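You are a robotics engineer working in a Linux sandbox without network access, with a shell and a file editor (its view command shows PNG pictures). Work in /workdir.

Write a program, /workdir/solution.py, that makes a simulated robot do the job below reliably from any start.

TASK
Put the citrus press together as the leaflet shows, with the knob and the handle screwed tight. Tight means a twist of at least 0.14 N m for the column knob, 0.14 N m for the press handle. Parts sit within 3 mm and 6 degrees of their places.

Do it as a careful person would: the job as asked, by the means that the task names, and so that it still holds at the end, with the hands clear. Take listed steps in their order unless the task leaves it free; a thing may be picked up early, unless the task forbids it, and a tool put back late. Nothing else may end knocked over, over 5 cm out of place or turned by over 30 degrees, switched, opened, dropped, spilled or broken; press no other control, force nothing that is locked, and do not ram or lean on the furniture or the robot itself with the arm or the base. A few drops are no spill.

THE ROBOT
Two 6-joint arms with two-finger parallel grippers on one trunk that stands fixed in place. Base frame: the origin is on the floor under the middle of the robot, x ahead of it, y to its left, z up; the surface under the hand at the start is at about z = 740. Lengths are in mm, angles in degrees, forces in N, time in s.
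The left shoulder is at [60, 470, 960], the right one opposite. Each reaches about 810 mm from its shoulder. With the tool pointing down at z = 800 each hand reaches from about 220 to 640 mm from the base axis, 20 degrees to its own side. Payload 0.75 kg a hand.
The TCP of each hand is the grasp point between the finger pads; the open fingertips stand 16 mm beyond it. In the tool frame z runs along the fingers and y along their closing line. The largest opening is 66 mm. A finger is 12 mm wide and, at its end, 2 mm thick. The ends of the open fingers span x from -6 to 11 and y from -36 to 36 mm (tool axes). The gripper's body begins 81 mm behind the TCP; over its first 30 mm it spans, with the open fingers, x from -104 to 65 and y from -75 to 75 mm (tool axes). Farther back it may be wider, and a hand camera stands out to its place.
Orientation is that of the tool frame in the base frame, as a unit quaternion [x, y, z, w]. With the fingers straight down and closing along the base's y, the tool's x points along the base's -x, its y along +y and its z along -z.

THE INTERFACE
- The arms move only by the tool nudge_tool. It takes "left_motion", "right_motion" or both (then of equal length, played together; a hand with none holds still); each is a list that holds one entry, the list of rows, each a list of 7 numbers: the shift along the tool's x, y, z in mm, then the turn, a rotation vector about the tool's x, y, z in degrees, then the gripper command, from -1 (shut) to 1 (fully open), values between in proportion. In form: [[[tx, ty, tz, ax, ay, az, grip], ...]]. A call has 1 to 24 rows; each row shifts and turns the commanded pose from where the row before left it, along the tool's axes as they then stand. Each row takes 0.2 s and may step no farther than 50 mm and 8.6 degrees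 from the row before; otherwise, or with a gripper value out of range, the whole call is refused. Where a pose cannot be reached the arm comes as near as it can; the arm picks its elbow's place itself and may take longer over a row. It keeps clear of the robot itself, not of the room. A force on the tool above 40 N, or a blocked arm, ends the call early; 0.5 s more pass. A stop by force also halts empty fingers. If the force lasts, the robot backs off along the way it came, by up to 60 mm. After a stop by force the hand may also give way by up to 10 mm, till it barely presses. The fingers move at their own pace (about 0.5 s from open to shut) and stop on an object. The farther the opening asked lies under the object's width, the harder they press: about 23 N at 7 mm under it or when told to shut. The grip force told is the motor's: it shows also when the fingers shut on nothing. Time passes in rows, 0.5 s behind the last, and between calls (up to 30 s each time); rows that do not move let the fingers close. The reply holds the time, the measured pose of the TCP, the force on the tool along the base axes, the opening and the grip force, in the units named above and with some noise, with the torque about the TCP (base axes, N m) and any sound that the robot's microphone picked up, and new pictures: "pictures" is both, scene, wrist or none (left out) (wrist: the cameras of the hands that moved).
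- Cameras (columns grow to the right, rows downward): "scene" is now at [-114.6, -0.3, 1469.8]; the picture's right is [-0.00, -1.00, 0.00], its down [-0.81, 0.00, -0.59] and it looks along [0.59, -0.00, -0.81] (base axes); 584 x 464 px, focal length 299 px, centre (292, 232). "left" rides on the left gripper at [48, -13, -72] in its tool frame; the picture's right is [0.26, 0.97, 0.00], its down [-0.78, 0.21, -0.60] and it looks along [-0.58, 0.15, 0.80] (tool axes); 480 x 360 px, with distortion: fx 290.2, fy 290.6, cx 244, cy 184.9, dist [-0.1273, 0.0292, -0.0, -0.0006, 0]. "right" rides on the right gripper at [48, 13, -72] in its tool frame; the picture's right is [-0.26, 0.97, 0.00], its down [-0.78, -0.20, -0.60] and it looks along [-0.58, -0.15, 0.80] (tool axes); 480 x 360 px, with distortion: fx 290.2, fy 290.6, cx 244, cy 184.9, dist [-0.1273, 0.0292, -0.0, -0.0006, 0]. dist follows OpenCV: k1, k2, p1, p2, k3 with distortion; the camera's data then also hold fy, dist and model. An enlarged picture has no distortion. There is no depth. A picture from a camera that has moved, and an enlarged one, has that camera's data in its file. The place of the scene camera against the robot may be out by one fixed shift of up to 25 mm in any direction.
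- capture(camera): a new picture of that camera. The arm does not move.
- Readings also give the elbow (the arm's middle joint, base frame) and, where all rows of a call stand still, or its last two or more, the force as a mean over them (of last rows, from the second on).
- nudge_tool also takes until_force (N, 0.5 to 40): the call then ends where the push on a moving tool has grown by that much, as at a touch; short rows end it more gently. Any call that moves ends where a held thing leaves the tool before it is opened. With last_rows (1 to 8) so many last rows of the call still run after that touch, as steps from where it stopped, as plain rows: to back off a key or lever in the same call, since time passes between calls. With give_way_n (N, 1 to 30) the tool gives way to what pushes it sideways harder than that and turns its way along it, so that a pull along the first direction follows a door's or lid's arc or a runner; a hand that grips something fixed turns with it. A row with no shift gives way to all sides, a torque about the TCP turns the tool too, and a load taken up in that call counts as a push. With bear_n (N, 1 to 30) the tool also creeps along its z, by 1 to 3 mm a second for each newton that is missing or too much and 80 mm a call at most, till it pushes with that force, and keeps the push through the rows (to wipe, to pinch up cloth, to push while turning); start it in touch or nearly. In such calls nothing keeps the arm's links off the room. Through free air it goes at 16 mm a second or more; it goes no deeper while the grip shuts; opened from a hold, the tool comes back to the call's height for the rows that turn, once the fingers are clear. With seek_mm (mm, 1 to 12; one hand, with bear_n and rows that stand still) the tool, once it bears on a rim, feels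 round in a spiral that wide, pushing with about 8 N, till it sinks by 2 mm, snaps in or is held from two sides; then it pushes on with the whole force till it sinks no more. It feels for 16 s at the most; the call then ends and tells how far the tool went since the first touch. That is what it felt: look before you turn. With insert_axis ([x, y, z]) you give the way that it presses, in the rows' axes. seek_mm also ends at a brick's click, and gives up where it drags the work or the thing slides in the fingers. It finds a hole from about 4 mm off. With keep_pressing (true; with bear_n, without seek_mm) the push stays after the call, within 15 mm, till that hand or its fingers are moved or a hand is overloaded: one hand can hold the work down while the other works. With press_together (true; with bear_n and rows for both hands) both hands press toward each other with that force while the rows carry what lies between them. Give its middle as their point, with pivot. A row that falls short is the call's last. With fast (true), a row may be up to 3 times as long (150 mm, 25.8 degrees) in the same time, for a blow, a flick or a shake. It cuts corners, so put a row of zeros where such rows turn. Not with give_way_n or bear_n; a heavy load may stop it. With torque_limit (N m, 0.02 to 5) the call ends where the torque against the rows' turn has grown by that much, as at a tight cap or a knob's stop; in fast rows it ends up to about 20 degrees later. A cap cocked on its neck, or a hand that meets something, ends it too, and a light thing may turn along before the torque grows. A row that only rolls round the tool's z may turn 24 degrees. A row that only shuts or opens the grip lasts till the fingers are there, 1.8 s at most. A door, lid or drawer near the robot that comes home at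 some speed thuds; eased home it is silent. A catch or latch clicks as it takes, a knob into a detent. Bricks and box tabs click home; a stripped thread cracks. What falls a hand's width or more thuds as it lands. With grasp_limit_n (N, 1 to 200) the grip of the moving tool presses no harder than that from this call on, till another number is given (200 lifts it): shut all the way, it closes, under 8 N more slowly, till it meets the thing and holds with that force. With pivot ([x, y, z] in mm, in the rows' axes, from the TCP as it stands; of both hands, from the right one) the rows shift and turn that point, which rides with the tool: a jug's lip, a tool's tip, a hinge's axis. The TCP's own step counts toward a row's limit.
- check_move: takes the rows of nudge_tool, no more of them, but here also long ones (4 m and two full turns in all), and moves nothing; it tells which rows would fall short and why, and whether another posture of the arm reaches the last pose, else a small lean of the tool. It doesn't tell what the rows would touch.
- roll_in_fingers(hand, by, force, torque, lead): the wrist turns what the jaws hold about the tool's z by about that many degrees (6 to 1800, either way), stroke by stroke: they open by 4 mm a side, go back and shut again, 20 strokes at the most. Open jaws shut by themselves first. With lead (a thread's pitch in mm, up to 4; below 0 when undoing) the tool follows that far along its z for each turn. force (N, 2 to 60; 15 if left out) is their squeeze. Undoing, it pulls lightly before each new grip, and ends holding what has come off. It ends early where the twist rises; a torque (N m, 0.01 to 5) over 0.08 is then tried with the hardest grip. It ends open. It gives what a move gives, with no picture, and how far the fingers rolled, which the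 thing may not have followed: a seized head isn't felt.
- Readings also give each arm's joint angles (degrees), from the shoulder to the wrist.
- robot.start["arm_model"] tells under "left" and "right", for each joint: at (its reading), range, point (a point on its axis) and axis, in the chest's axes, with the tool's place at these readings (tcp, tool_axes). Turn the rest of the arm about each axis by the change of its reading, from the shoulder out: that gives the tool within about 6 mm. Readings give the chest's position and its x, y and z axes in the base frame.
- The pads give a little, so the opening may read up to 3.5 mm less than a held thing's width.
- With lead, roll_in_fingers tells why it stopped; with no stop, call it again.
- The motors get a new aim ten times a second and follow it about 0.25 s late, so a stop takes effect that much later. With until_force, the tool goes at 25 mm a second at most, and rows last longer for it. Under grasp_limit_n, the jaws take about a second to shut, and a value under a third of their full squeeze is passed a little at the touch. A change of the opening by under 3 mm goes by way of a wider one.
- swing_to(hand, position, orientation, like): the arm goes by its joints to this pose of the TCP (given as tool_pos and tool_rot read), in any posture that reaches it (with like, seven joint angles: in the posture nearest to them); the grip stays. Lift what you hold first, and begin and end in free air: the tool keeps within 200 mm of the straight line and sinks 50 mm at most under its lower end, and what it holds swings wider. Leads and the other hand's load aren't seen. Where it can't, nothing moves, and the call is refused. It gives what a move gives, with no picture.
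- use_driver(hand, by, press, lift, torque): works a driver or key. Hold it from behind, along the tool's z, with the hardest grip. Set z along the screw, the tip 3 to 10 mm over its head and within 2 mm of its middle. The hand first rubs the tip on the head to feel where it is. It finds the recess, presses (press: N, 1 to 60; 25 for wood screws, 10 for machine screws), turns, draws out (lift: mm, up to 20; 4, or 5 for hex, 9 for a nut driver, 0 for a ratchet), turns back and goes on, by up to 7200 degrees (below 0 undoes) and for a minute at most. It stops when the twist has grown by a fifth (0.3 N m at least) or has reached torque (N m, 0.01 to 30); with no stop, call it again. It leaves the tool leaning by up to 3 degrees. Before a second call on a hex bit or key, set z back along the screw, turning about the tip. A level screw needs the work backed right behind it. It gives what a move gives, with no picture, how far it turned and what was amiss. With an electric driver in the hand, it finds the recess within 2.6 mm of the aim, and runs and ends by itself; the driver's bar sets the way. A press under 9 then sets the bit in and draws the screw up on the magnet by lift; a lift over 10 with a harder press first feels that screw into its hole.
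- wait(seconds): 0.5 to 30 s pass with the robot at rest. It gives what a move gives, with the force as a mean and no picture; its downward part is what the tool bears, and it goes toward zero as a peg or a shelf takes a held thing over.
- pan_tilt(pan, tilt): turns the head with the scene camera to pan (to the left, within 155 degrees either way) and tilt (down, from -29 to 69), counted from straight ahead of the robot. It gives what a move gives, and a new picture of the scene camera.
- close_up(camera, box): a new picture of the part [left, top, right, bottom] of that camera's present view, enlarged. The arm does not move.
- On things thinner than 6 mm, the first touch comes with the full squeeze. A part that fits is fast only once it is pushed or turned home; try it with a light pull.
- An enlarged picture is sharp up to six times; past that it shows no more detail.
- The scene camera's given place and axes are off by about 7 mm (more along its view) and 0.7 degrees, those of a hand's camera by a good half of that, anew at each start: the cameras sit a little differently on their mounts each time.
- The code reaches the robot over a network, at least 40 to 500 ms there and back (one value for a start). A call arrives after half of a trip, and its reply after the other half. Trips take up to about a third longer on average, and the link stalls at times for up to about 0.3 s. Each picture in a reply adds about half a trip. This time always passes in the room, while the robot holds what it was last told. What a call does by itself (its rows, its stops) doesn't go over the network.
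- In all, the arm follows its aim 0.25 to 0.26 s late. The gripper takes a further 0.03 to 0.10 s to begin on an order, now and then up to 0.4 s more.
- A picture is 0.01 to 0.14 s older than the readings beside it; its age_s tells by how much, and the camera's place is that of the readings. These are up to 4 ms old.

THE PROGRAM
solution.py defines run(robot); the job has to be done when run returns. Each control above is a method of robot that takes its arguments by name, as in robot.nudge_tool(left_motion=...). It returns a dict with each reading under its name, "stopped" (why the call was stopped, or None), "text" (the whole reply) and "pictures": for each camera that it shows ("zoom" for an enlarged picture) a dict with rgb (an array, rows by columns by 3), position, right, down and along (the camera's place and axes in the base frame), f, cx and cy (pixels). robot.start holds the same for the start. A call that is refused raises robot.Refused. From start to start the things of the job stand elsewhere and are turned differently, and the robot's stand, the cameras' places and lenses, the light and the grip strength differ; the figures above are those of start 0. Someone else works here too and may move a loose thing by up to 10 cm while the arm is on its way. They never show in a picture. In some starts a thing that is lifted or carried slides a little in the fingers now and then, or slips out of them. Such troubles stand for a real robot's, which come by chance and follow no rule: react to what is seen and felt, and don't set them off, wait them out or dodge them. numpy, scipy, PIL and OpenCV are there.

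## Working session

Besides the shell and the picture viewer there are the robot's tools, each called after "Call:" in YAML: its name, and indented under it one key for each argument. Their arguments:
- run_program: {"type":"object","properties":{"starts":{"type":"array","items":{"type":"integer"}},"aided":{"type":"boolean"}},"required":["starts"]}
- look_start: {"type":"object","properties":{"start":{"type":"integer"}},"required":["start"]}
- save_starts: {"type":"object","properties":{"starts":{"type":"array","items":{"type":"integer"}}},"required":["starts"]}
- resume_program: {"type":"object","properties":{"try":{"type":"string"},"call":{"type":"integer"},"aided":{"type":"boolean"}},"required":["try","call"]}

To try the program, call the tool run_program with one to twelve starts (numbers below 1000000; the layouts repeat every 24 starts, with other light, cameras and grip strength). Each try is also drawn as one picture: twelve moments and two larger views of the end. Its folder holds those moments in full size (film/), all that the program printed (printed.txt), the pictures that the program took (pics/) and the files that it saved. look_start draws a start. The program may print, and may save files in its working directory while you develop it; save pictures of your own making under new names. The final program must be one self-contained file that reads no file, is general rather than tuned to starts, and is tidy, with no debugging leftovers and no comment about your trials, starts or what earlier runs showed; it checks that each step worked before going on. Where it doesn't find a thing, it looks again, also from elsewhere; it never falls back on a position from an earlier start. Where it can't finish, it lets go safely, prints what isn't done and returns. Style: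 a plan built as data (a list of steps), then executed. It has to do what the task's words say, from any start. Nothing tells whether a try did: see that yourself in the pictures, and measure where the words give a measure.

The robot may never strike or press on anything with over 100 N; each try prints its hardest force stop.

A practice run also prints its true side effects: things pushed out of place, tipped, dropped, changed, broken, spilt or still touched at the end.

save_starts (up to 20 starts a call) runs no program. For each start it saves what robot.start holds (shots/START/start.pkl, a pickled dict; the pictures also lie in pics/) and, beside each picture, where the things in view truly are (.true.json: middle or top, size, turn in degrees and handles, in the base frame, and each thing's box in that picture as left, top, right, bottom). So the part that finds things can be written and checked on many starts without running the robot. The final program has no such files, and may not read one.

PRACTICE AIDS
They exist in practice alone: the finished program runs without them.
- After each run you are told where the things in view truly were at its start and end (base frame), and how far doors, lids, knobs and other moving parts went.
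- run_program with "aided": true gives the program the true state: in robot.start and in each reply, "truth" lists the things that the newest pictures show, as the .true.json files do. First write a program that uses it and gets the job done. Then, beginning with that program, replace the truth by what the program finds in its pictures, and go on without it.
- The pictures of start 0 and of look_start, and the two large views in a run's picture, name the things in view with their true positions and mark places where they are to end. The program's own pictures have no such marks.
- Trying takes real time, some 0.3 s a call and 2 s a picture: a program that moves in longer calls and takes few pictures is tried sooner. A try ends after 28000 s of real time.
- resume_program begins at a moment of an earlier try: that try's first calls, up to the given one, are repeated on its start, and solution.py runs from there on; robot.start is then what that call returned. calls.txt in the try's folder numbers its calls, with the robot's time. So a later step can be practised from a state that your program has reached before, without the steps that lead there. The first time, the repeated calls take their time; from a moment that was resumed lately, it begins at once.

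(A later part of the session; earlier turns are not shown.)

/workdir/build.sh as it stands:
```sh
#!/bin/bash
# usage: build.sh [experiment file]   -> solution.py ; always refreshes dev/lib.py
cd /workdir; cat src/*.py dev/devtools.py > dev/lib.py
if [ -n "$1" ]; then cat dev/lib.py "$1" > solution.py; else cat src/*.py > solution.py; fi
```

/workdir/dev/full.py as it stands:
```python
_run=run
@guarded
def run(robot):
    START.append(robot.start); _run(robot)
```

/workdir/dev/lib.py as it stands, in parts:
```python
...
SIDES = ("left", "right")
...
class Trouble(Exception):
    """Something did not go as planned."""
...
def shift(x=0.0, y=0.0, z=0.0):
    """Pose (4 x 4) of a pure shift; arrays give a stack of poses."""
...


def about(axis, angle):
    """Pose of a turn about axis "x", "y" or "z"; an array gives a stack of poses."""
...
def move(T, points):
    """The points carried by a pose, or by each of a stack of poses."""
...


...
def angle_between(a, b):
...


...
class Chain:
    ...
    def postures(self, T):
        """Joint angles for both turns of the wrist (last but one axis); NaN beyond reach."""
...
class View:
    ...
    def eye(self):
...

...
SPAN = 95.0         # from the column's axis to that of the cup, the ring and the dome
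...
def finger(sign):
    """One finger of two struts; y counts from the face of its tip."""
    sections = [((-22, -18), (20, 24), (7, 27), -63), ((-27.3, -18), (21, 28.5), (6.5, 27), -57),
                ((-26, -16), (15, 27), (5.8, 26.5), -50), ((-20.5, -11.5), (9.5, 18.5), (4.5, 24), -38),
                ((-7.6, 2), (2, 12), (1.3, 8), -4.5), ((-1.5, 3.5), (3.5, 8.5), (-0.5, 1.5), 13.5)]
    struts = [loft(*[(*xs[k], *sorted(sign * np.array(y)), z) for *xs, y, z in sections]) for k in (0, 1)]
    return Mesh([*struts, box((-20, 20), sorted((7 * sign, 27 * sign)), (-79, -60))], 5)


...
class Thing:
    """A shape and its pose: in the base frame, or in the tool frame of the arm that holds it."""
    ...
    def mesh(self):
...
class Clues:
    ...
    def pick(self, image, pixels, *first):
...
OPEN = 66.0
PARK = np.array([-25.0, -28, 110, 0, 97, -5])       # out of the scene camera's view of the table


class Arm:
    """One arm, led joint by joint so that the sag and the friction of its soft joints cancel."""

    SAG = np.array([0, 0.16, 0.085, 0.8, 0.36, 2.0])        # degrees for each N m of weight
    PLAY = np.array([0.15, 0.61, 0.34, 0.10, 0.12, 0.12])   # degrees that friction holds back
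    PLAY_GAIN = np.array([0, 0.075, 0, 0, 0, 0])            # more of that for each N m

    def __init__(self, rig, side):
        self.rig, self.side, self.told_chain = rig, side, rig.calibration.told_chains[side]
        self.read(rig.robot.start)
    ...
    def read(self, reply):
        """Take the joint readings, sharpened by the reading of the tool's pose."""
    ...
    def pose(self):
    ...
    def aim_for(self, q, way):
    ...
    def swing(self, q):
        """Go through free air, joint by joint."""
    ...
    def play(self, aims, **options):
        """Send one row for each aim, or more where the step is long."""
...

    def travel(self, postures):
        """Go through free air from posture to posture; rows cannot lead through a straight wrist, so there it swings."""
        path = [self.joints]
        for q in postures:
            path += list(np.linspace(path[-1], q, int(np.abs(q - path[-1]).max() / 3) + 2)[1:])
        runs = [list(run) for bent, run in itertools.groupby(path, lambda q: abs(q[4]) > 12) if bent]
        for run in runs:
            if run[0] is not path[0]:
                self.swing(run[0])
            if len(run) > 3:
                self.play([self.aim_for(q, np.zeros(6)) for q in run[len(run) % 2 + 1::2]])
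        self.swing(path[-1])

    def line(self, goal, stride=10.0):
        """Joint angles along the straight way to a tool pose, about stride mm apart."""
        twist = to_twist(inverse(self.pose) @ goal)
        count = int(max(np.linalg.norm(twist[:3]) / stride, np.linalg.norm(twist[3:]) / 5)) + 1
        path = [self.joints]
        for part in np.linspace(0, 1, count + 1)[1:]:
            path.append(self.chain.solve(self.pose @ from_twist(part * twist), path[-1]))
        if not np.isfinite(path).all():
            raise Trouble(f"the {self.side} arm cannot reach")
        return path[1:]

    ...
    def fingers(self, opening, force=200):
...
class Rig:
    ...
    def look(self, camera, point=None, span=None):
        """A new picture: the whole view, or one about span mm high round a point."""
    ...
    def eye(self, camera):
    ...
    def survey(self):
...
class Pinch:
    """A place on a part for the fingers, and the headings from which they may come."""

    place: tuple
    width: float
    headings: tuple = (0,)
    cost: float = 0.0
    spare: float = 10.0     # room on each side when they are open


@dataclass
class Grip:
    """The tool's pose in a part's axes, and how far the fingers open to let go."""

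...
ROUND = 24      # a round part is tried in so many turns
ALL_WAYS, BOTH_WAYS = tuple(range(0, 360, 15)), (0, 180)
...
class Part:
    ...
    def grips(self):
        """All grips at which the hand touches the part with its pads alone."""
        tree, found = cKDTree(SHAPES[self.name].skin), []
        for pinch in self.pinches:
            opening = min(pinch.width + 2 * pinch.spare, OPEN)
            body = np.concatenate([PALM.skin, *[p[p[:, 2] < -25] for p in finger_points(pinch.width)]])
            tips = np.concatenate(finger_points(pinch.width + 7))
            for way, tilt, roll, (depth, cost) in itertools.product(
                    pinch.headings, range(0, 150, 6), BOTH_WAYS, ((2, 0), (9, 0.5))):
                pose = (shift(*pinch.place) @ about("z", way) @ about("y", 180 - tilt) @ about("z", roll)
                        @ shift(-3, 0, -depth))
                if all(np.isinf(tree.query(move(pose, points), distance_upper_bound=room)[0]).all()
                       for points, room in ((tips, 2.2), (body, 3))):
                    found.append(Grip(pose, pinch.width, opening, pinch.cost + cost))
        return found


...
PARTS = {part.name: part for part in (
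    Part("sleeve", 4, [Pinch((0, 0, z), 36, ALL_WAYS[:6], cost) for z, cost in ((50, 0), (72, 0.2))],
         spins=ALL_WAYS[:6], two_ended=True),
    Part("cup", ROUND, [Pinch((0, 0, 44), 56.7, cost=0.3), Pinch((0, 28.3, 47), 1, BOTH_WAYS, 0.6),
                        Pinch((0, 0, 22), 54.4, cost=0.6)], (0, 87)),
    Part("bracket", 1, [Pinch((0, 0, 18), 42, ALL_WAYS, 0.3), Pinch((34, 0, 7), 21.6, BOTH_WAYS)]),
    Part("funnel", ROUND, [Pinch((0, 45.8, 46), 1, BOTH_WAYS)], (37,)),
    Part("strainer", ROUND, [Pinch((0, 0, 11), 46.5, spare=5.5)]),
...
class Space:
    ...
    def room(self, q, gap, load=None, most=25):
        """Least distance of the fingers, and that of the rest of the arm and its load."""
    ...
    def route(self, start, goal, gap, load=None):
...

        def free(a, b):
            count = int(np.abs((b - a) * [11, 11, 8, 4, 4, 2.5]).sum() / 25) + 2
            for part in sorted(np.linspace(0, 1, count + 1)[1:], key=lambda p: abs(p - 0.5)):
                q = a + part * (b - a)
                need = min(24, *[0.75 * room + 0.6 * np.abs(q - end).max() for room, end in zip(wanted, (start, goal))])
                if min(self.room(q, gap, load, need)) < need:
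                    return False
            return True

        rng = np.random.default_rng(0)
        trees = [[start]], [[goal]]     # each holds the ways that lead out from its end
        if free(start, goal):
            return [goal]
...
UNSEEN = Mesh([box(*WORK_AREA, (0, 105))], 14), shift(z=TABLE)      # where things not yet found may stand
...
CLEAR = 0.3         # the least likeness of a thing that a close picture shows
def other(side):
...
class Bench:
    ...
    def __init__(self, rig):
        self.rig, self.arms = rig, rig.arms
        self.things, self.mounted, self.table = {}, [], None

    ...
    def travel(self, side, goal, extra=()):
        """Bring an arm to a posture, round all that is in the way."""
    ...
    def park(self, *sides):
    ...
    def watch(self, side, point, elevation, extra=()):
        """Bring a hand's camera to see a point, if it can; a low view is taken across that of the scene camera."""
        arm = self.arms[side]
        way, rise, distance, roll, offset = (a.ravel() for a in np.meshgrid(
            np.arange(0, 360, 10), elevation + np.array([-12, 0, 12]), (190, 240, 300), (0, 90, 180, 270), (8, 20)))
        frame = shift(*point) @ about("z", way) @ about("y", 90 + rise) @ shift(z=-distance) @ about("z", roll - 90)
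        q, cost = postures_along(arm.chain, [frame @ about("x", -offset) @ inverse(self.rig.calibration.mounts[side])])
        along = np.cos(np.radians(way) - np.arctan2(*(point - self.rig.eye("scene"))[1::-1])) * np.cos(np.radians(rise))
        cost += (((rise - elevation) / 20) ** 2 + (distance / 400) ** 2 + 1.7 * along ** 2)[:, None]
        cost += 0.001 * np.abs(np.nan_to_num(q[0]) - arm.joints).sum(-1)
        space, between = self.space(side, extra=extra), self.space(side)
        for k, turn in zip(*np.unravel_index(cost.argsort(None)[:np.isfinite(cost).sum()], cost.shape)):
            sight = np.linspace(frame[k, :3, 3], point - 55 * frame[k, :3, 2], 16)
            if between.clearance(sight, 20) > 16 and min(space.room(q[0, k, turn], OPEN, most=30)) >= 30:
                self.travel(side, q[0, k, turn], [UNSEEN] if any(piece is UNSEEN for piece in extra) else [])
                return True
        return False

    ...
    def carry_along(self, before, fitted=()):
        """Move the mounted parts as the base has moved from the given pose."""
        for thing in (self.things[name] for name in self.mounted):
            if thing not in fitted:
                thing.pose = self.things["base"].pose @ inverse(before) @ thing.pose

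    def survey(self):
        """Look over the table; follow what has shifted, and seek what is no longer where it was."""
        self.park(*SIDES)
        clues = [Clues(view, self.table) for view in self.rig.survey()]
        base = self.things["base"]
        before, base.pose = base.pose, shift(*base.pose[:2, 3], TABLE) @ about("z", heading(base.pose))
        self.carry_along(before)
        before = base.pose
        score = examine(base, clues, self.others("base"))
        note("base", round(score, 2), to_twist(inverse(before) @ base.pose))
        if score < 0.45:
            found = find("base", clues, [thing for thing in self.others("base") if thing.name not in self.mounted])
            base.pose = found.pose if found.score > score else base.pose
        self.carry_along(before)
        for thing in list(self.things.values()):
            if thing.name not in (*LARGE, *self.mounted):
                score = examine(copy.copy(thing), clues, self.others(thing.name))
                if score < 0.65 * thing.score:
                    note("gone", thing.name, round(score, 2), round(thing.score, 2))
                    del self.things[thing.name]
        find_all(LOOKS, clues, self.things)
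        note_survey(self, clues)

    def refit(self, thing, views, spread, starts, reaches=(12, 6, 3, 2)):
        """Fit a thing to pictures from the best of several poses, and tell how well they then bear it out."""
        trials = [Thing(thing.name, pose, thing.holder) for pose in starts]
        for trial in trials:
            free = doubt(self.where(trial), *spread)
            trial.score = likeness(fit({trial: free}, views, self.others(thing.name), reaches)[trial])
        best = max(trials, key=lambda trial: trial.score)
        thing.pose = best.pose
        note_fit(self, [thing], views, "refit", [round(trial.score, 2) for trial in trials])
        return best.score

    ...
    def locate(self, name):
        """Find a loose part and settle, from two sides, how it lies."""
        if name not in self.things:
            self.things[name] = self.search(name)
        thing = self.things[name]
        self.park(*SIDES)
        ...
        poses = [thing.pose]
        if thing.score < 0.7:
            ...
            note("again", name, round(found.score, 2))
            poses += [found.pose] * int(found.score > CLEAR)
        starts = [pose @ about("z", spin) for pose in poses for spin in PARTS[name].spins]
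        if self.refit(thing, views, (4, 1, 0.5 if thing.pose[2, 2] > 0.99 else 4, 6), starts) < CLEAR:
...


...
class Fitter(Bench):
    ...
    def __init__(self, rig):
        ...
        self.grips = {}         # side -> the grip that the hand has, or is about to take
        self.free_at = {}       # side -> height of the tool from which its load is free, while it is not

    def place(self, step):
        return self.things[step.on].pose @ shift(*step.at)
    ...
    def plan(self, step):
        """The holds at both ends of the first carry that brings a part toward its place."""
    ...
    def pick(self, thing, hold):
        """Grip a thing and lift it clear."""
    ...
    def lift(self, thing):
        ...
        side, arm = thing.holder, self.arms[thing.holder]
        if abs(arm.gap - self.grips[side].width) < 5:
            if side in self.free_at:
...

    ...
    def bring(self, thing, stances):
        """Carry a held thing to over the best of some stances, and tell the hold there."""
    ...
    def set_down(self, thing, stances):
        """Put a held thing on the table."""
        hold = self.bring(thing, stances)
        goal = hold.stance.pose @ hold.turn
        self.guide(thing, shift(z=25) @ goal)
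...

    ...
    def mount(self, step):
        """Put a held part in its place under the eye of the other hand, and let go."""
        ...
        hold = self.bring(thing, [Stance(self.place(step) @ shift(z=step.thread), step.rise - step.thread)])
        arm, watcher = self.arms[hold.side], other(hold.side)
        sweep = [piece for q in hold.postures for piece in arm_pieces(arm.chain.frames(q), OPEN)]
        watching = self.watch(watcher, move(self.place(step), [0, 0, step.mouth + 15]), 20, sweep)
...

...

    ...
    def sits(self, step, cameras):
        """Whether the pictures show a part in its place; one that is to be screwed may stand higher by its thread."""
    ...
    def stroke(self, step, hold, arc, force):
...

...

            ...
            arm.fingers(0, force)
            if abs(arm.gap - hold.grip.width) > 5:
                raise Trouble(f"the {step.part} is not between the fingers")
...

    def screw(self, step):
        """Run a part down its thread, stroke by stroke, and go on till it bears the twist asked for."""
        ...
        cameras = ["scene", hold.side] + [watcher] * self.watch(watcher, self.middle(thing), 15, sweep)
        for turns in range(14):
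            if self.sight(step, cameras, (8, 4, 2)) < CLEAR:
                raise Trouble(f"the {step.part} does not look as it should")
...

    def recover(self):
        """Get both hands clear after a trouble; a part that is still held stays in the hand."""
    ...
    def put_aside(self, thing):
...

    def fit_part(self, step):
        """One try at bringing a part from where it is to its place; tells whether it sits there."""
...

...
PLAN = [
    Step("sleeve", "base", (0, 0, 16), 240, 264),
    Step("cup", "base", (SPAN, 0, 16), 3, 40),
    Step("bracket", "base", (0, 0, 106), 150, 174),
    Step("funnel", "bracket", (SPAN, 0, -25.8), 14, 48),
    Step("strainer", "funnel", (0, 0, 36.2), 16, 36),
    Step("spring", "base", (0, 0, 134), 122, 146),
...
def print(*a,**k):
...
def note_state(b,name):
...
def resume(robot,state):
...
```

View /workdir/tmp/a.png

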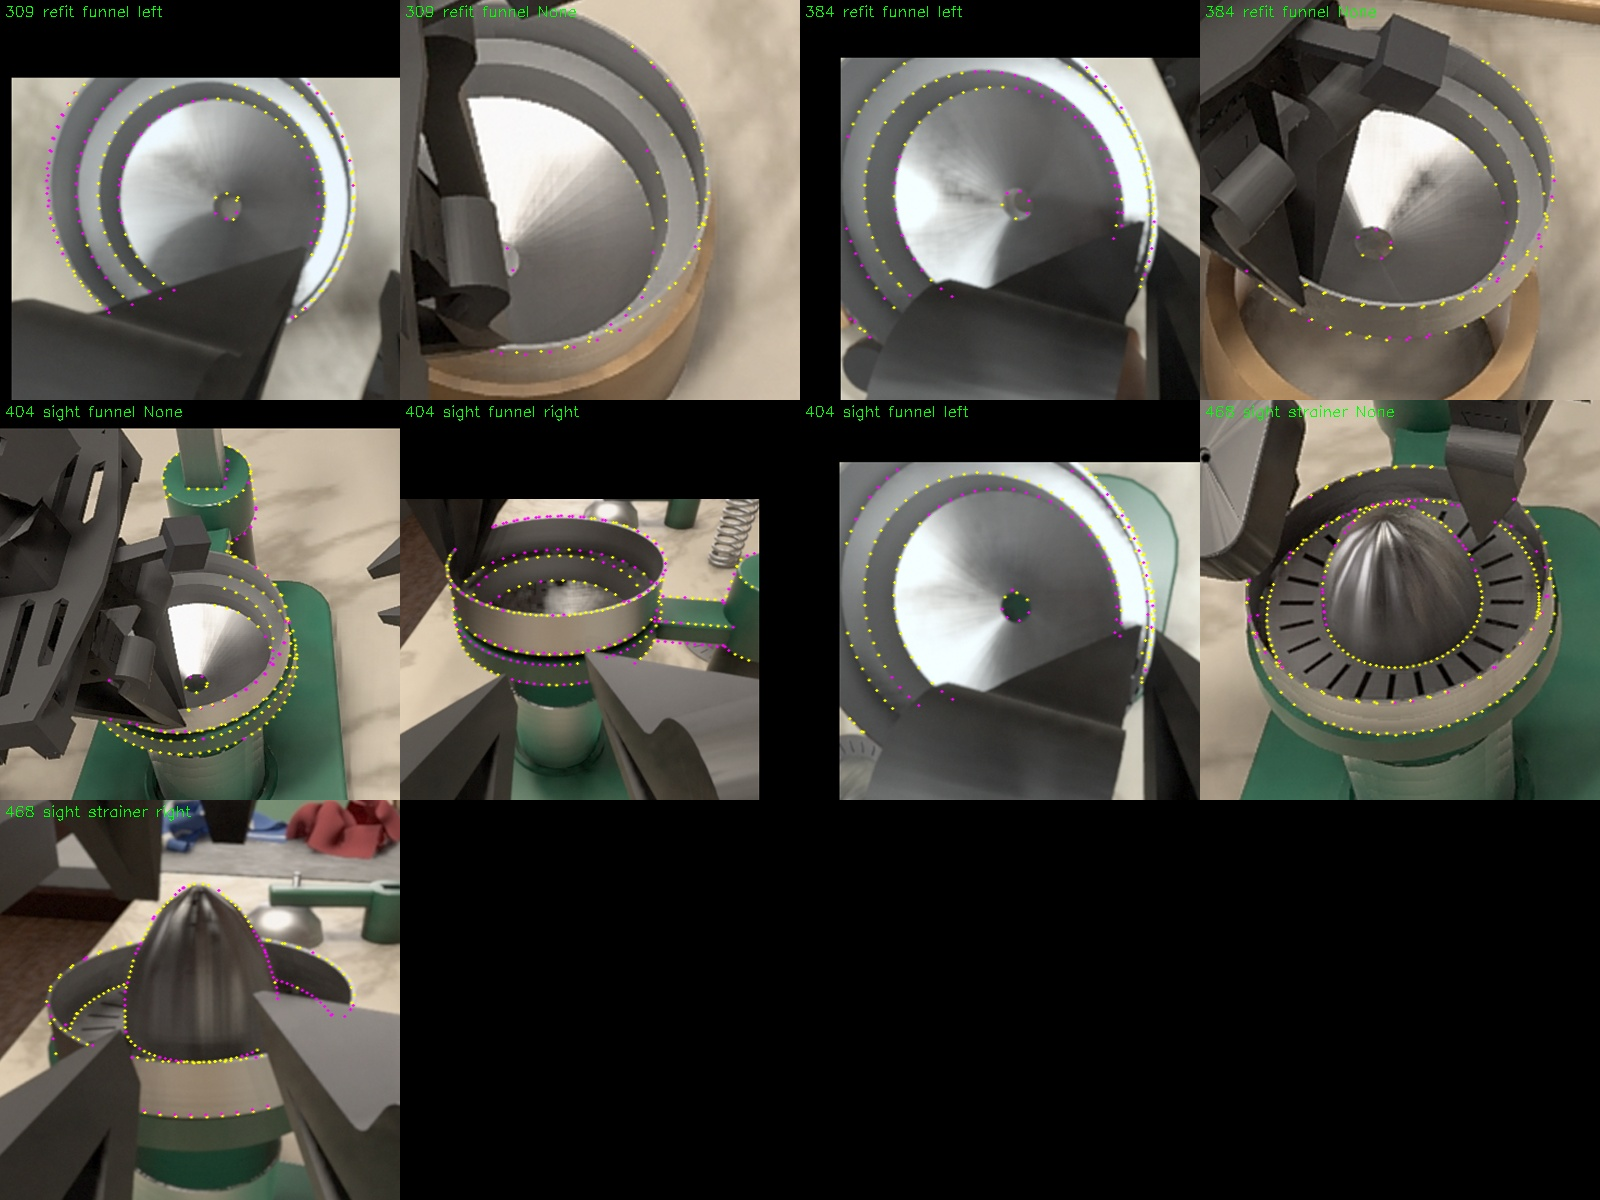

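```bash
cd /workdir && cat > dev/ed.py <<'E'
import glob
def sub(f,a,b):
    f=glob.glob(f'/workdir/src/{f}*')[0]; s=open(f).read(); assert s.count(a)==1,(f,a,s.count(a)); open(f,'w').write(s.replace(a,b))
def between(f,a,z,b):
    f=glob.glob(f'/workdir/src/{f}*')[0]; s=open(f).read(); assert s.count(a)==1,(f,a,s.count(a)); i=s.index(a); j=s.index(z,i+1) if z else len(s); open(f,'w').write(s[:i]+b+s[j:])
E
cd dev && python3 - <<'E'
from ed import *
sub('35','(-0.5, 1.5), 13.5)','(-0.5, 1.5), 15)')
between('50','    def travel(self, postures):','    def line(','''    def travel(self, postures):
        """Go through free air from posture to posture; rows cannot lead through a straight wrist, so there it swings."""
        path = [q for leg in itertools.pairwise([self.joints, *postures]) for q in joint_way(*leg)]
        for count, (_, run) in enumerate(itertools.groupby(path, lambda q: q[4] > 0)):
            run = list(run)
            if count:
                self.swing(run[0])
            self.play([self.aim_for(q, np.zeros(6)) for q in run[1 - len(run) % 2::2]])
        self.swing(postures[-1])

''')
sub('50','''class Arm:
''','''def joint_way(a, b):
    """Postures on the way from one to another; where the wrist goes through straight, nothing else moves."""
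    if a[4] * b[4] < 0:
        middle = a + (b - a) * a[4] / (a[4] - b[4])
        before, after = (middle + np.eye(6)[4] * np.sign(end[4]) * BENT for end in (a, b))
        return [*joint_way(a, before), *joint_way(after, b)]
    return list(np.linspace(a, b, int(np.abs(b - a).max() / 3) + 2))


class Arm:
''')
sub('50','''out of the scene camera's view of the table
''','''out of the scene camera's view of the table
BENT = 13.0                                         # a wrist counts as bent from this angle on
''')
between('55','        def free(a, b):','        rng =','''        def free(a, b):
            way = joint_way(a, b)
            legs = np.abs(np.diff(way, axis=0) * [11, 11, 8, 4, 4, 2.5]).sum(1)
            run = np.concatenate([[0], np.cumsum(legs)])
            for part in sorted(np.linspace(0, 1, int(run[-1] / 25) + 3)[1:], key=lambda p: abs(p - 0.5)):
                q = np.array([np.interp(part * run[-1], run, joint) for joint in np.transpose(way)])
                need = min(24, *[0.75 * room + 0.6 * np.abs(q - end).max() for room, end in zip(wanted, (start, goal))])
                if min(self.room(q, gap, load, need)) < need:
                    return False
            return True

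''')
sub('55','''    spare: float = 10.0     # room on each side when they are open
''','''    spare: float = 10.0     # room on each side when they are open
    depths: tuple = (2, 9)  # how far the TCP stays short of the place; the first is best
''')
sub('55','''            for way, tilt, roll, (depth, cost) in itertools.product(
                    pinch.headings, range(0, 150, 6), BOTH_WAYS, ((2, 0), (9, 0.5))):''','''            for way, tilt, roll, depth in itertools.product(pinch.headings, range(0, 150, 6), BOTH_WAYS, pinch.depths):''')
sub('55','opening, pinch.cost + cost))','opening, pinch.cost + 0.5 * (depth > pinch.depths[0])))')
sub('55','Pinch((0, 28.3, 47), 1, BOTH_WAYS, 0.6)','Pinch((0, 27.7, 47), 2.6, BOTH_WAYS, 0.6)')
sub('55','[Pinch((0, 45.8, 46), 1, BOTH_WAYS)]','[Pinch((0, 45, 49), 2.6, BOTH_WAYS, depths=(9,))]')
sub('75','(0, 0, 36.2), 16, 36','(0, 0, 38.5), 14, 36')
sub('75','(SPAN, 0, -25.8)','(SPAN, 0, -25.4)')

sub('60','''                self.travel(side, q[0, k, turn], [UNSEEN] if any(piece is UNSEEN for piece in extra) else [])
''','''                self.travel(side, q[0, k, turn], [piece for piece in extra if piece is UNSEEN])
                arm.fingers(OPEN)
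''')
sub('60','self.things, self.mounted, self.table = {}, [], None','''self.things, self.table = {}, None
        self.mounted = set()    # the parts that were last brought to their places''')
sub('60','''        for thing in (self.things[name] for name in self.mounted):
            if thing not in fitted:
''','''        for thing in self.things.values():
            if thing.name in self.mounted and thing.holder is None and thing not in fitted:
''')
sub('60','''            poses += [found.pose] * int(found.score > CLEAR)
''','''            if found.score > CLEAR and np.linalg.norm(self.middle(found) - self.middle(thing)) < 40:
                poses.append(found.pose)
''')
sub('60','[round(trial.score, 2) for trial in trials]','[round(100 * trial.score) for trial in trials]')
sub('70','''> 8:
            del self.things[thing.name]
''','''> 8:
''')
sub('70','if abs(arm.gap - self.grips[side].width) < 5:','if self.grips[side].feels_right(arm.gap):')
sub('70','if abs(arm.gap - hold.grip.width) > 5:','if not hold.grip.feels_right(arm.gap):')
sub('55','''    cost: float


ROUND''','''    cost: float

    def feels_right(self, gap):
        return max(0.8, self.width - 5) < gap < self.width + 4


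ROUND''')
sub('70','''        hold = self.bring(thing, stances)
''','''        self.mounted.discard(thing.name)
        hold = self.bring(thing, stances)
''')
sub('70','''        arm, watcher = self.arms[hold.side], other(hold.side)
        sweep = [piece for q in hold.postures for''','''        self.mounted.add(step.part)
        arm, watcher = self.arms[hold.side], other(hold.side)
        sweep = [piece for q in hold.postures for''')
sub('70','''while it is not
''','''while it is not
        self.started = set()    # the parts that have begun to take their thread
''')
sub('70','''        for turns in range(14):
''','''        self.started.add(step.part)
        for turns in range(14):
''')
between('70','    def fit_part(self, step):',None,'''    def see_at_place(self, step):
        """Look whether a part that was brought to its place is there; returns the cameras that show it."""
        thing, place = self.things[step.part], self.place(step)
        point = move(place, thing.mesh.middle)
        cameras = ["scene", *itertools.islice((side for side in SIDES if self.watch(side, point, 28)), 1)]
        views = [self.rig.look(camera, point, 2.2 * thing.mesh.radius + 70) for camera in cameras]
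        starts = [thing.pose, *[place @ shift(z=step.thread) @ about("z", spin) for spin in PARTS[step.part].spins]]
        if self.refit(thing, views, (4, 4, 6, 6), starts) > 0.4:
            return cameras
        self.mounted.remove(step.part)
        del self.things[step.part]
        raise Trouble(f"the {step.part} is not at its place")

    def fit_part(self, step):
        """One try at bringing a part from where it is to its place; tells whether it sits there."""
        if not any(map(self.load, SIDES)):
            if step.part in self.mounted:
                self.things.setdefault(step.part, Thing(step.part, self.place(step)))
            self.survey()
            if step.part not in self.mounted:
                self.locate(step.part)
            elif self.sits(step, self.see_at_place(step)) or step.part in self.started:
                return True
            take, halfway = self.plan(step)
            self.pick(self.things[step.part], take)
            if halfway:
                self.set_down(self.things[step.part], [halfway])
                return False
        return self.sits(step, self.mount(step))

    def do(self, step):
        """Carry out one step, trying again after each trouble; a part that has been through two is gripped anew."""
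        troubles = 0
        for _ in range(12):
            try:
                if troubles > 1 and any(map(self.load, SIDES)):
                    troubles = 0
                    self.put_aside(self.things[step.part])
                if self.fit_part(step):
                    note_state(self, step.part + "_on")
                    if step.twist:
                        self.screw(step)
                        note_state(self, step.part + "_tight")
                    return
            except Trouble as trouble:
                print(f"With the {step.part}: {trouble}.")
                self.recover()
                troubles = troubles + 1 if any(map(self.load, SIDES)) else 0
        raise Trouble(f"the {step.part} could not be fitted")
''')
E
cd .. && cat > dev/res.py <<'E'
STATE,FIRST='STATEFILE','FIRSTPART'
@guarded
def run(robot):
    b=resume(robot,STATE); b.mounted=set(b.mounted); b.__dict__.setdefault('started',set())
    names=[s.part for s in PLAN]
    for step in PLAN[names.index(FIRST):]: b.do(step)
    b.park(*SIDES); print('done')
E
cat > dev/res.sh <<'E'
#!/bin/bash
# usage: res.sh run state firstpart
cd /workdir; sed "s#STATEFILE#/workdir/runs/$1/state_$2.pkl#; s#FIRSTPART#$3#" dev/res.py > tmp/res.py; ./build.sh tmp/res.py; grep "STATE $2" runs/$1/notes.txt
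E
chmod +x dev/res.sh; ./build.sh dev/full.py; cd dev; python3 -c "
from lib import *
for n,p in PARTS.items():
    g=p.grips; print(n,len(g),sorted({(round(x.width),round(float(angle_between(x.pose[:3,2],np.array([0,0,-1.]))))) for x in g if x.cost<.35}))
"
```

```text
sleeve 1200 [(36, 0), (36, 6), (36, 12), (36, 18), (36, 24), (36, 30), (36, 36), (36, 42), (36, 48), (36, 54), (36, 60), (36, 66), (36, 72), (36, 78), (36, 84), (36, 90), (36, 96), (36, 102), (36, 108), (36, 114), (36, 120), (36, 126), (36, 132), (36, 138), (36, 144)]
cup 236 [(57, 0), (57, 6), (57, 12), (57, 18), (57, 24), (57, 30), (57, 36), (57, 42), (57, 48), (57, 54), (57, 60), (57, 66), (57, 72), (57, 78), (57, 84), (57, 90), (57, 96), (57, 102), (57, 108), (57, 114), (57, 120), (57, 126), (57, 132), (57, 138), (57, 144)]
bracket 1164 [(22, 0), (22, 6), (22, 12), (22, 18), (22, 24), (22, 30), (22, 138), (42, 0), (42, 6), (42, 12), (42, 18), (42, 24), (42, 30), (42, 36), (42, 42), (42, 48), (42, 54), (42, 60), (42, 66), (42, 72), (42, 78), (42, 84), (42, 90), (42, 96), (42, 102), (42, 108), (42, 114), (42, 120), (42, 126), (42, 132), (42, 138), (42, 144)]
funnel 36 [(3, 0), (3, 6), (3, 12), (3, 18), (3, 24), (3, 30), (3, 36), (3, 42), (3, 48), (3, 54)]
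strainer 28 [(46, 78)]
spring 200 [(35, 0), (35, 6), (35, 12), (35, 18), (35, 24), (35, 30), (35, 36), (35, 42), (35, 48), (35, 54), (35, 60), (35, 66), (35, 72), (35, 78), (35, 84), (35, 90), (35, 96), (35, 102), (35, 108), (35, 114), (35, 120), (35, 126), (35, 132), (35, 138), (35, 144)]
head 829 [(22, 0), (22, 6), (22, 12), (22, 18), (22, 24), (22, 30), (22, 36), (22, 42), (22, 48), (22, 54), (22, 60), (22, 66)]
knob 100 [(33, 0), (33, 6), (33, 12), (33, 18), (33, 24), (33, 30), (33, 36), (33, 42), (33, 48), (33, 54), (33, 60), (33, 66), (33, 72), (33, 78), (33, 84), (33, 90), (33, 96), (33, 102), (33, 108), (33, 114), (33, 120), (33, 126), (33, 132), (33, 138), (33, 144)]
handle 200 [(26, 0), (26, 6), (26, 12), (26, 18), (26, 24), (26, 30), (26, 36), (26, 42), (26, 48), (26, 54), (26, 60), (26, 66), (26, 72), (26, 78), (26, 84), (26, 90), (26, 96), (26, 102), (26, 108), (26, 114), (26, 120), (26, 126), (26, 132), (26, 138), (26, 144)]
```

Call:
run_program:
  starts: [0,1,3,5,9,14]
  aided: true

```text
start 0: the program ran to its end; ended at 2033 s after 1083 calls; force stops 0; side effects: none; picture: runs/025_start0/film.png
truly, at the start (base frame, mm): press base middle [500.0, 18.0, 874.0], turned -81.0 degrees; juice cup middle [322.0, 28.0, 768.0], turned 64.0 degrees; spacer sleeve middle [571.0, 224.0, 785.0], turned -171.0 degrees; ring bracket middle [440.0, 262.0, 754.0], turned -110.0 degrees; juice funnel middle [410.0, -329.0, 764.0], turned -159.0 degrees; strainer cone middle [548.0, -146.0, 761.0], turned 117.0 degrees; coil spring middle [663.0, 152.0, 777.0], turned -63.0 degrees; press head middle [498.0, 421.0, 768.0], turned -90.0 degrees; column knob middle [449.0, -144.0, 754.0], turned -97.0 degrees; press handle middle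 [559.0, -395.0, 789.0], turned -16.0 degrees; drying ring middle [381.0, -229.0, 760.0], turned 90.0 degrees; peg board middle [548.0, -295.0, 751.0], turned -90.0 degrees
truly, at the end (base frame, mm): press base middle [500.0, 18.0, 874.0], turned -81.0 degrees; juice cup middle [467.0, 11.0, 784.0], turned 44.0 degrees; spacer sleeve middle [560.0, 27.0, 801.0], turned -171.0 degrees; ring bracket middle [499.0, 18.0, 859.0], turned -81.0 degrees; juice funnel middle [467.0, 13.0, 844.0], turned -48.0 degrees; strainer cone middle [468.0, 12.0, 878.0], turned -175.0 degrees; coil spring middle [559.0, 28.0, 912.0], turned -109.0 degrees; press head middle [503.0, 19.0, 977.0], turned -81.0 degrees; column knob middle [560.0, 28.0, 1018.0], turned -28.0 degrees; press handle middle [559.0, -395.0, 789.0], turned -16.0 degrees; leaflet middle [721.0, -220.0, 873.0], turned -90.0 degrees; peg board middle [548.0, -295.0, 751.0], turned -90.0 degrees; drying ring middle [381.0, -229.0, 760.0], turned 90.0 degrees
With the cup: the cup is not where it was.
With the knob: the knob does not look as it should.
With the knob: the knob does not look as it should.
With the knob: the knob does not look as it should.
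With the knob: the knob does not look as it should.
With the knob: the knob does not look as it should.
With the knob: the knob does not look as it should.
With the knob: the knob does not look as it should.
With the knob: the knob does not look as it should.
With the knob: the knob does not look as it should.
With the knob: the knob does not look as it should.
With the knob: the knob does not look as it should.
Giving up: the knob could not be fitted. Not done: knob, handle.

start 1: the program ran to its end; ended at 2048 s after 1235 calls; force stops 0; side effects: none; picture: runs/025_start1/film.png
truly, at the start (base frame, mm): press base middle [451.0, -30.0, 874.0], turned -90.0 degrees; juice cup middle [317.0, -167.0, 768.0], turned -87.0 degrees; spacer sleeve middle [599.0, 35.0, 785.0], turned 58.0 degrees; ring bracket middle [567.0, 252.0, 754.0], turned 85.0 degrees; juice funnel middle [339.0, -311.0, 770.0], turned 85.0 degrees; strainer cone middle [479.0, -186.0, 761.0], turned 152.0 degrees; coil spring middle [292.0, 67.0, 777.0], turned 111.0 degrees; press head middle [381.0, 329.0, 768.0], turned 4.0 degrees; column knob middle [435.0, -388.0, 754.0], turned 109.0 degrees; press handle middle [543.0, -462.0, 789.0], turned 97.0 degrees; drying ring middle [339.0, -311.0, 760.0], turned 85.0 degrees; peg board middle [498.0, -345.0, 751.0], turned -90.0 degrees; leaflet middle [676.0, -323.0, 873.0], turned -89.0 degrees
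truly, at the end (base frame, mm): press base middle [451.0, -30.0, 874.0], turned -90.0 degrees; juice cup middle [416.0, -29.0, 784.0], turned 82.0 degrees; ring bracket middle [450.0, -30.0, 859.0], turned -90.0 degrees; juice funnel middle [416.0, -31.0, 844.0], turned -32.0 degrees; strainer cone middle [415.0, -30.0, 878.0], turned -134.0 degrees; press head middle [454.0, -30.0, 977.0], turned -90.0 degrees; column knob middle [511.0, -30.0, 1014.0], turned 70.0 degrees; press handle middle [543.0, -462.0, 789.0], turned 97.0 degrees; leaflet middle [676.0, -323.0, 873.0], turned -89.0 degrees; peg board middle [498.0, -345.0, 751.0], turned -90.0 degrees; drying ring middle [339.0, -311.0, 760.0], turned 85.0 degrees
With the knob: the knob does not look as it should.
With the knob: the knob does not look as it should.
With the knob: the knob does not look as it should.
With the knob: the knob does not look as it should.
With the knob: the knob does not look as it should.
With the knob: the knob does not look as it should.
With the knob: the knob does not look as it should.
With the knob: the knob does not look as it should.
With the knob: the knob does not look as it should.
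With the knob: the knob does not look as it should.
With the knob: the knob does not look as it should.
With the knob: the knob does not look as it should.
Giving up: the knob could not be fitted. Not done: knob, handle.

start 3: the program ran to its end; ended at 2251 s after 1159 calls; force stops 0; side effects: none; picture: runs/025_start3/film.png
truly, at the start (base frame, mm): press base middle [451.0, 70.0, 874.0], turned -90.0 degrees; juice cup middle [330.0, -58.0, 768.0], turned -108.0 degrees; spacer sleeve middle [316.0, 116.0, 785.0], turned -78.0 degrees; ring bracket middle [428.0, 267.0, 754.0], turned 47.0 degrees; juice funnel middle [332.0, -280.0, 764.0], turned -172.0 degrees; strainer cone middle [478.0, -100.0, 761.0], turned 152.0 degrees; coil spring middle [593.0, 213.0, 777.0], turned 42.0 degrees; press head middle [446.0, 427.0, 768.0], turned -92.0 degrees; column knob middle [455.0, -369.0, 754.0], turned -147.0 degrees; press handle middle [532.0, -344.0, 789.0], turned 85.0 degrees; drying ring middle [353.0, -180.0, 760.0], turned 90.0 degrees; peg board middle [498.0, -245.0, 751.0], turned -90.0 degrees; leaflet middle [671.0, -223.0, 873.0], turned -87.0 degrees
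truly, at the end (base frame, mm): press base middle [452.0, 72.0, 874.0], turned -89.0 degrees; juice cup middle [419.0, 71.0, 784.0], turned -87.0 degrees; spacer sleeve middle [512.0, 73.0, 801.0], turned -88.0 degrees; ring bracket middle [451.0, 72.0, 859.0], turned -89.0 degrees; juice funnel middle [417.0, 71.0, 844.0], turned -13.0 degrees; strainer cone middle [417.0, 72.0, 878.0], turned 121.0 degrees; coil spring middle [512.0, 73.0, 912.0], turned 53.0 degrees; press head middle [455.0, 72.0, 977.0], turned -89.0 degrees; column knob middle [512.0, 73.0, 1015.0], turned -102.0 degrees; press handle middle [532.0, -344.0, 789.0], turned 85.0 degrees; leaflet middle [671.0, -223.0, 873.0], turned -87.0 degrees; drying ring middle [353.0, -180.0, 760.0], turned 90.0 degrees; peg board middle [498.0, -245.0, 751.0], turned -90.0 degrees
With the knob: the knob does not look as it should.
With the knob: the knob does not look as it should.
With the knob: the knob does not look as it should.
With the knob: the knob does not look as it should.
With the knob: the knob does not look as it should.
With the knob: the knob does not look as it should.
With the knob: the knob does not look as it should.
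With the knob: the knob does not look as it should.
With the knob: the knob does not look as it should.
With the knob: the knob does not look as it should.
With the knob: the knob does not look as it should.
With the knob: the knob does not look as it should.
Giving up: the knob could not be fitted. Not done: knob, handle.

start 5: the program ran to its end; ended at 1935 s after 1187 calls; force stops 0; side effects: none; picture: runs/025_start5/film.png
truly, at the start (base frame, mm): press base middle [451.0, 120.0, 874.0], turned -90.0 degrees; juice cup middle [659.0, 193.0, 768.0], turned 166.0 degrees; spacer sleeve middle [298.0, 144.0, 785.0], turned 119.0 degrees; ring bracket middle [378.0, 360.0, 754.0], turned -131.0 degrees; juice funnel middle [334.0, -78.0, 770.0], turned 102.0 degrees; strainer cone middle [549.0, 277.0, 761.0], turned -166.0 degrees; coil spring middle [559.0, 438.0, 777.0], turned 108.0 degrees; press head middle [455.0, 535.0, 768.0], turned -81.0 degrees; column knob middle [464.0, -47.0, 754.0], turned -42.0 degrees; press handle middle [335.0, 14.0, 789.0], turned -76.0 degrees; drying ring middle [334.0, -78.0, 760.0], turned 102.0 degrees; peg board middle [495.0, -142.0, 751.0], turned -99.0 degrees; leaflet middle [654.0, -181.0, 873.0], turned -89.0 degrees
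truly, at the end (base frame, mm): press base middle [451.0, 120.0, 874.0], turned -90.0 degrees; juice cup middle [417.0, 120.0, 784.0], turned -155.0 degrees; spacer sleeve middle [511.0, 120.0, 801.0], turned 180.0 degrees; ring bracket middle [450.0, 120.0, 859.0], turned -90.0 degrees; juice funnel middle [417.0, 120.0, 844.0], turned 70.0 degrees; strainer cone middle [417.0, 120.0, 878.0], turned 148.0 degrees; coil spring middle [511.0, 120.0, 912.0], turned -174.0 degrees; press head middle [454.0, 120.0, 977.0], turned -90.0 degrees; column knob middle [511.0, 120.0, 1016.0], turned -28.0 degrees; press handle middle [335.0, 14.0, 789.0], turned -76.0 degrees; leaflet middle [654.0, -181.0, 873.0], turned -89.0 degrees; peg board middle [495.0, -142.0, 751.0], turned -99.0 degrees; drying ring middle [334.0, -78.0, 760.0], turned 102.0 degrees
With the bracket: the bracket or its place does not look as it should.
With the bracket: the hand has no room to put the bracket down.
With the knob: the knob does not look as it should.
With the knob: the knob does not look as it should.
With the knob: the knob does not look as it should.
With the knob: the knob does not look as it should.
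With the knob: the knob does not look as it should.
With the knob: the knob does not look as it should.
With the knob: the knob does not look as it should.
With the knob: the knob does not look as it should.
With the knob: the knob does not look as it should.
With the knob: the knob does not look as it should.
With the knob: the knob does not look as it should.
Giving up: the knob could not be fitted. Not done: knob, handle.

start 9: the program ran to its end; ended at 2756 s after 1349 calls; force stops 0; side effects: none; picture: runs/025_start9/film.png
truly, at the start (base frame, mm): press base middle [450.0, 120.0, 874.0], turned -90.0 degrees; juice cup middle [298.0, 41.0, 768.0], turned -65.0 degrees; spacer sleeve middle [564.0, 240.0, 785.0], turned 105.0 degrees; ring bracket middle [379.0, 298.0, 754.0], turned 116.0 degrees; juice funnel middle [388.0, -159.0, 770.0], turned 77.0 degrees; strainer cone middle [466.0, -31.0, 761.0], turned 78.0 degrees; coil spring middle [599.0, 308.0, 777.0], turned -36.0 degrees; press head middle [431.0, 479.0, 768.0], turned -63.0 degrees; column knob middle [528.0, -316.0, 754.0], turned 129.0 degrees; press handle middle [546.0, -164.0, 789.0], turned -170.0 degrees; drying ring middle [388.0, -159.0, 760.0], turned 77.0 degrees; peg board middle [498.0, -175.0, 751.0], turned -89.0 degrees; leaflet middle [681.0, -148.0, 873.0], turned -89.0 degrees
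truly, at the end (base frame, mm): press base middle [451.0, 121.0, 874.0], turned -89.0 degrees; juice cup middle [418.0, 120.0, 784.0], turned -62.0 degrees; spacer sleeve middle [511.0, 122.0, 801.0], turned -90.0 degrees; ring bracket middle [450.0, 121.0, 859.0], turned -89.0 degrees; juice funnel middle [416.0, 120.0, 844.0], turned 35.0 degrees; strainer cone middle [416.0, 120.0, 878.0], turned 129.0 degrees; coil spring middle [511.0, 122.0, 912.0], turned 29.0 degrees; press head middle [454.0, 121.0, 977.0], turned -89.0 degrees; column knob middle [511.0, 122.0, 1016.0], turned 109.0 degrees; press handle middle [546.0, -164.0, 789.0], turned -170.0 degrees; leaflet middle [681.0, -148.0, 873.0], turned -89.0 degrees; peg board middle [498.0, -175.0, 751.0], turned -89.0 degrees; drying ring middle [389.0, -163.0, 760.0], turned 72.0 degrees
With the spring: the left arm stopped: out of reach.
With the knob: the knob does not look as it should.
With the knob: the knob does not look as it should.
With the knob: the knob does not look as it should.
With the knob: the knob does not look as it should.
With the knob: the knob does not look as it should.
With the knob: the knob does not look as it should.
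With the knob: the knob does not look as it should.
With the knob: the knob does not look as it should.
With the knob: the knob does not look as it should.
With the knob: the knob does not look as it should.
With the knob: the knob does not look as it should.
Giving up: the knob could not be fitted. Not done: knob, handle.

start 14: the program ran to its end; ended at 520 s after 172 calls; force stops 0; side effects: none; picture: runs/025_start14/film.png
truly, at the start (base frame, mm): press base middle [432.0, 133.0, 874.0], turned -91.0 degrees; juice cup middle [361.0, -3.0, 768.0], turned -116.0 degrees; spacer sleeve middle [443.0, 460.0, 785.0], turned -60.0 degrees; ring bracket middle [455.0, 305.0, 754.0], turned -88.0 degrees; juice funnel middle [323.0, -230.0, 766.0], turned -99.0 degrees; strainer cone middle [479.0, -17.0, 761.0], turned -161.0 degrees; coil spring middle [633.0, 93.0, 777.0], turned -31.0 degrees; press head middle [655.0, 244.0, 768.0], turned 120.0 degrees; column knob middle [414.0, -253.0, 754.0], turned 3.0 degrees; press handle middle [444.0, -263.0, 752.0], turned -169.0 degrees; drying ring middle [353.0, -130.0, 760.0], turned 90.0 degrees; peg board middle [501.0, -195.0, 751.0], turned -85.0 degrees; leaflet middle [676.0, -174.0, 873.0], turned -87.0 degrees
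truly, at the end (base frame, mm): press base middle [432.0, 133.0, 874.0], turned -91.0 degrees; juice cup middle [361.0, -3.0, 768.0], turned -116.0 degrees; spacer sleeve middle [443.0, 460.0, 785.0], turned -60.0 degrees; ring bracket middle [455.0, 305.0, 754.0], turned -88.0 degrees; juice funnel middle [323.0, -230.0, 766.0], turned -99.0 degrees; strainer cone middle [479.0, -17.0, 761.0], turned -161.0 degrees; coil spring middle [633.0, 93.0, 777.0], turned -31.0 degrees; press head middle [655.0, 244.0, 768.0], turned 120.0 degrees; column knob middle [414.0, -253.0, 754.0], turned 3.0 degrees; press handle middle [444.0, -263.0, 752.0], turned -169.0 degrees; yellow bitters bottle middle [273.0, -760.0, 807.0], turned 6.0 degrees; green bitters bottle middle [363.0, -760.0, 807.0], turned -6.0 degrees; red bitters bottle middle [273.0, -845.0, 807.0], turned -20.0 degrees; purple bitters bottle middle [363.0, -845.0, 807.0], turned 20.0 degrees
With the sleeve: there is no free way for the arm.
With the sleeve: there is no free way for the arm.
With the sleeve: there is no free way for the arm.
With the sleeve: there is no free way for the arm.
With the sleeve: there is no free way for the arm.
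With the sleeve: there is no free way for the arm.
With the sleeve: there is no free way for the arm.
With the sleeve: there is no free way for the arm.
With the sleeve: there is no free way for the arm.
With the sleeve: there is no free way for the arm.
With the sleeve: there is no free way for the arm.
With the sleeve: there is no free way for the arm.
Giving up: the sleeve could not be fitted. Not done: sleeve, cup, bracket, funnel, strainer, spring, head, knob, handle.
```

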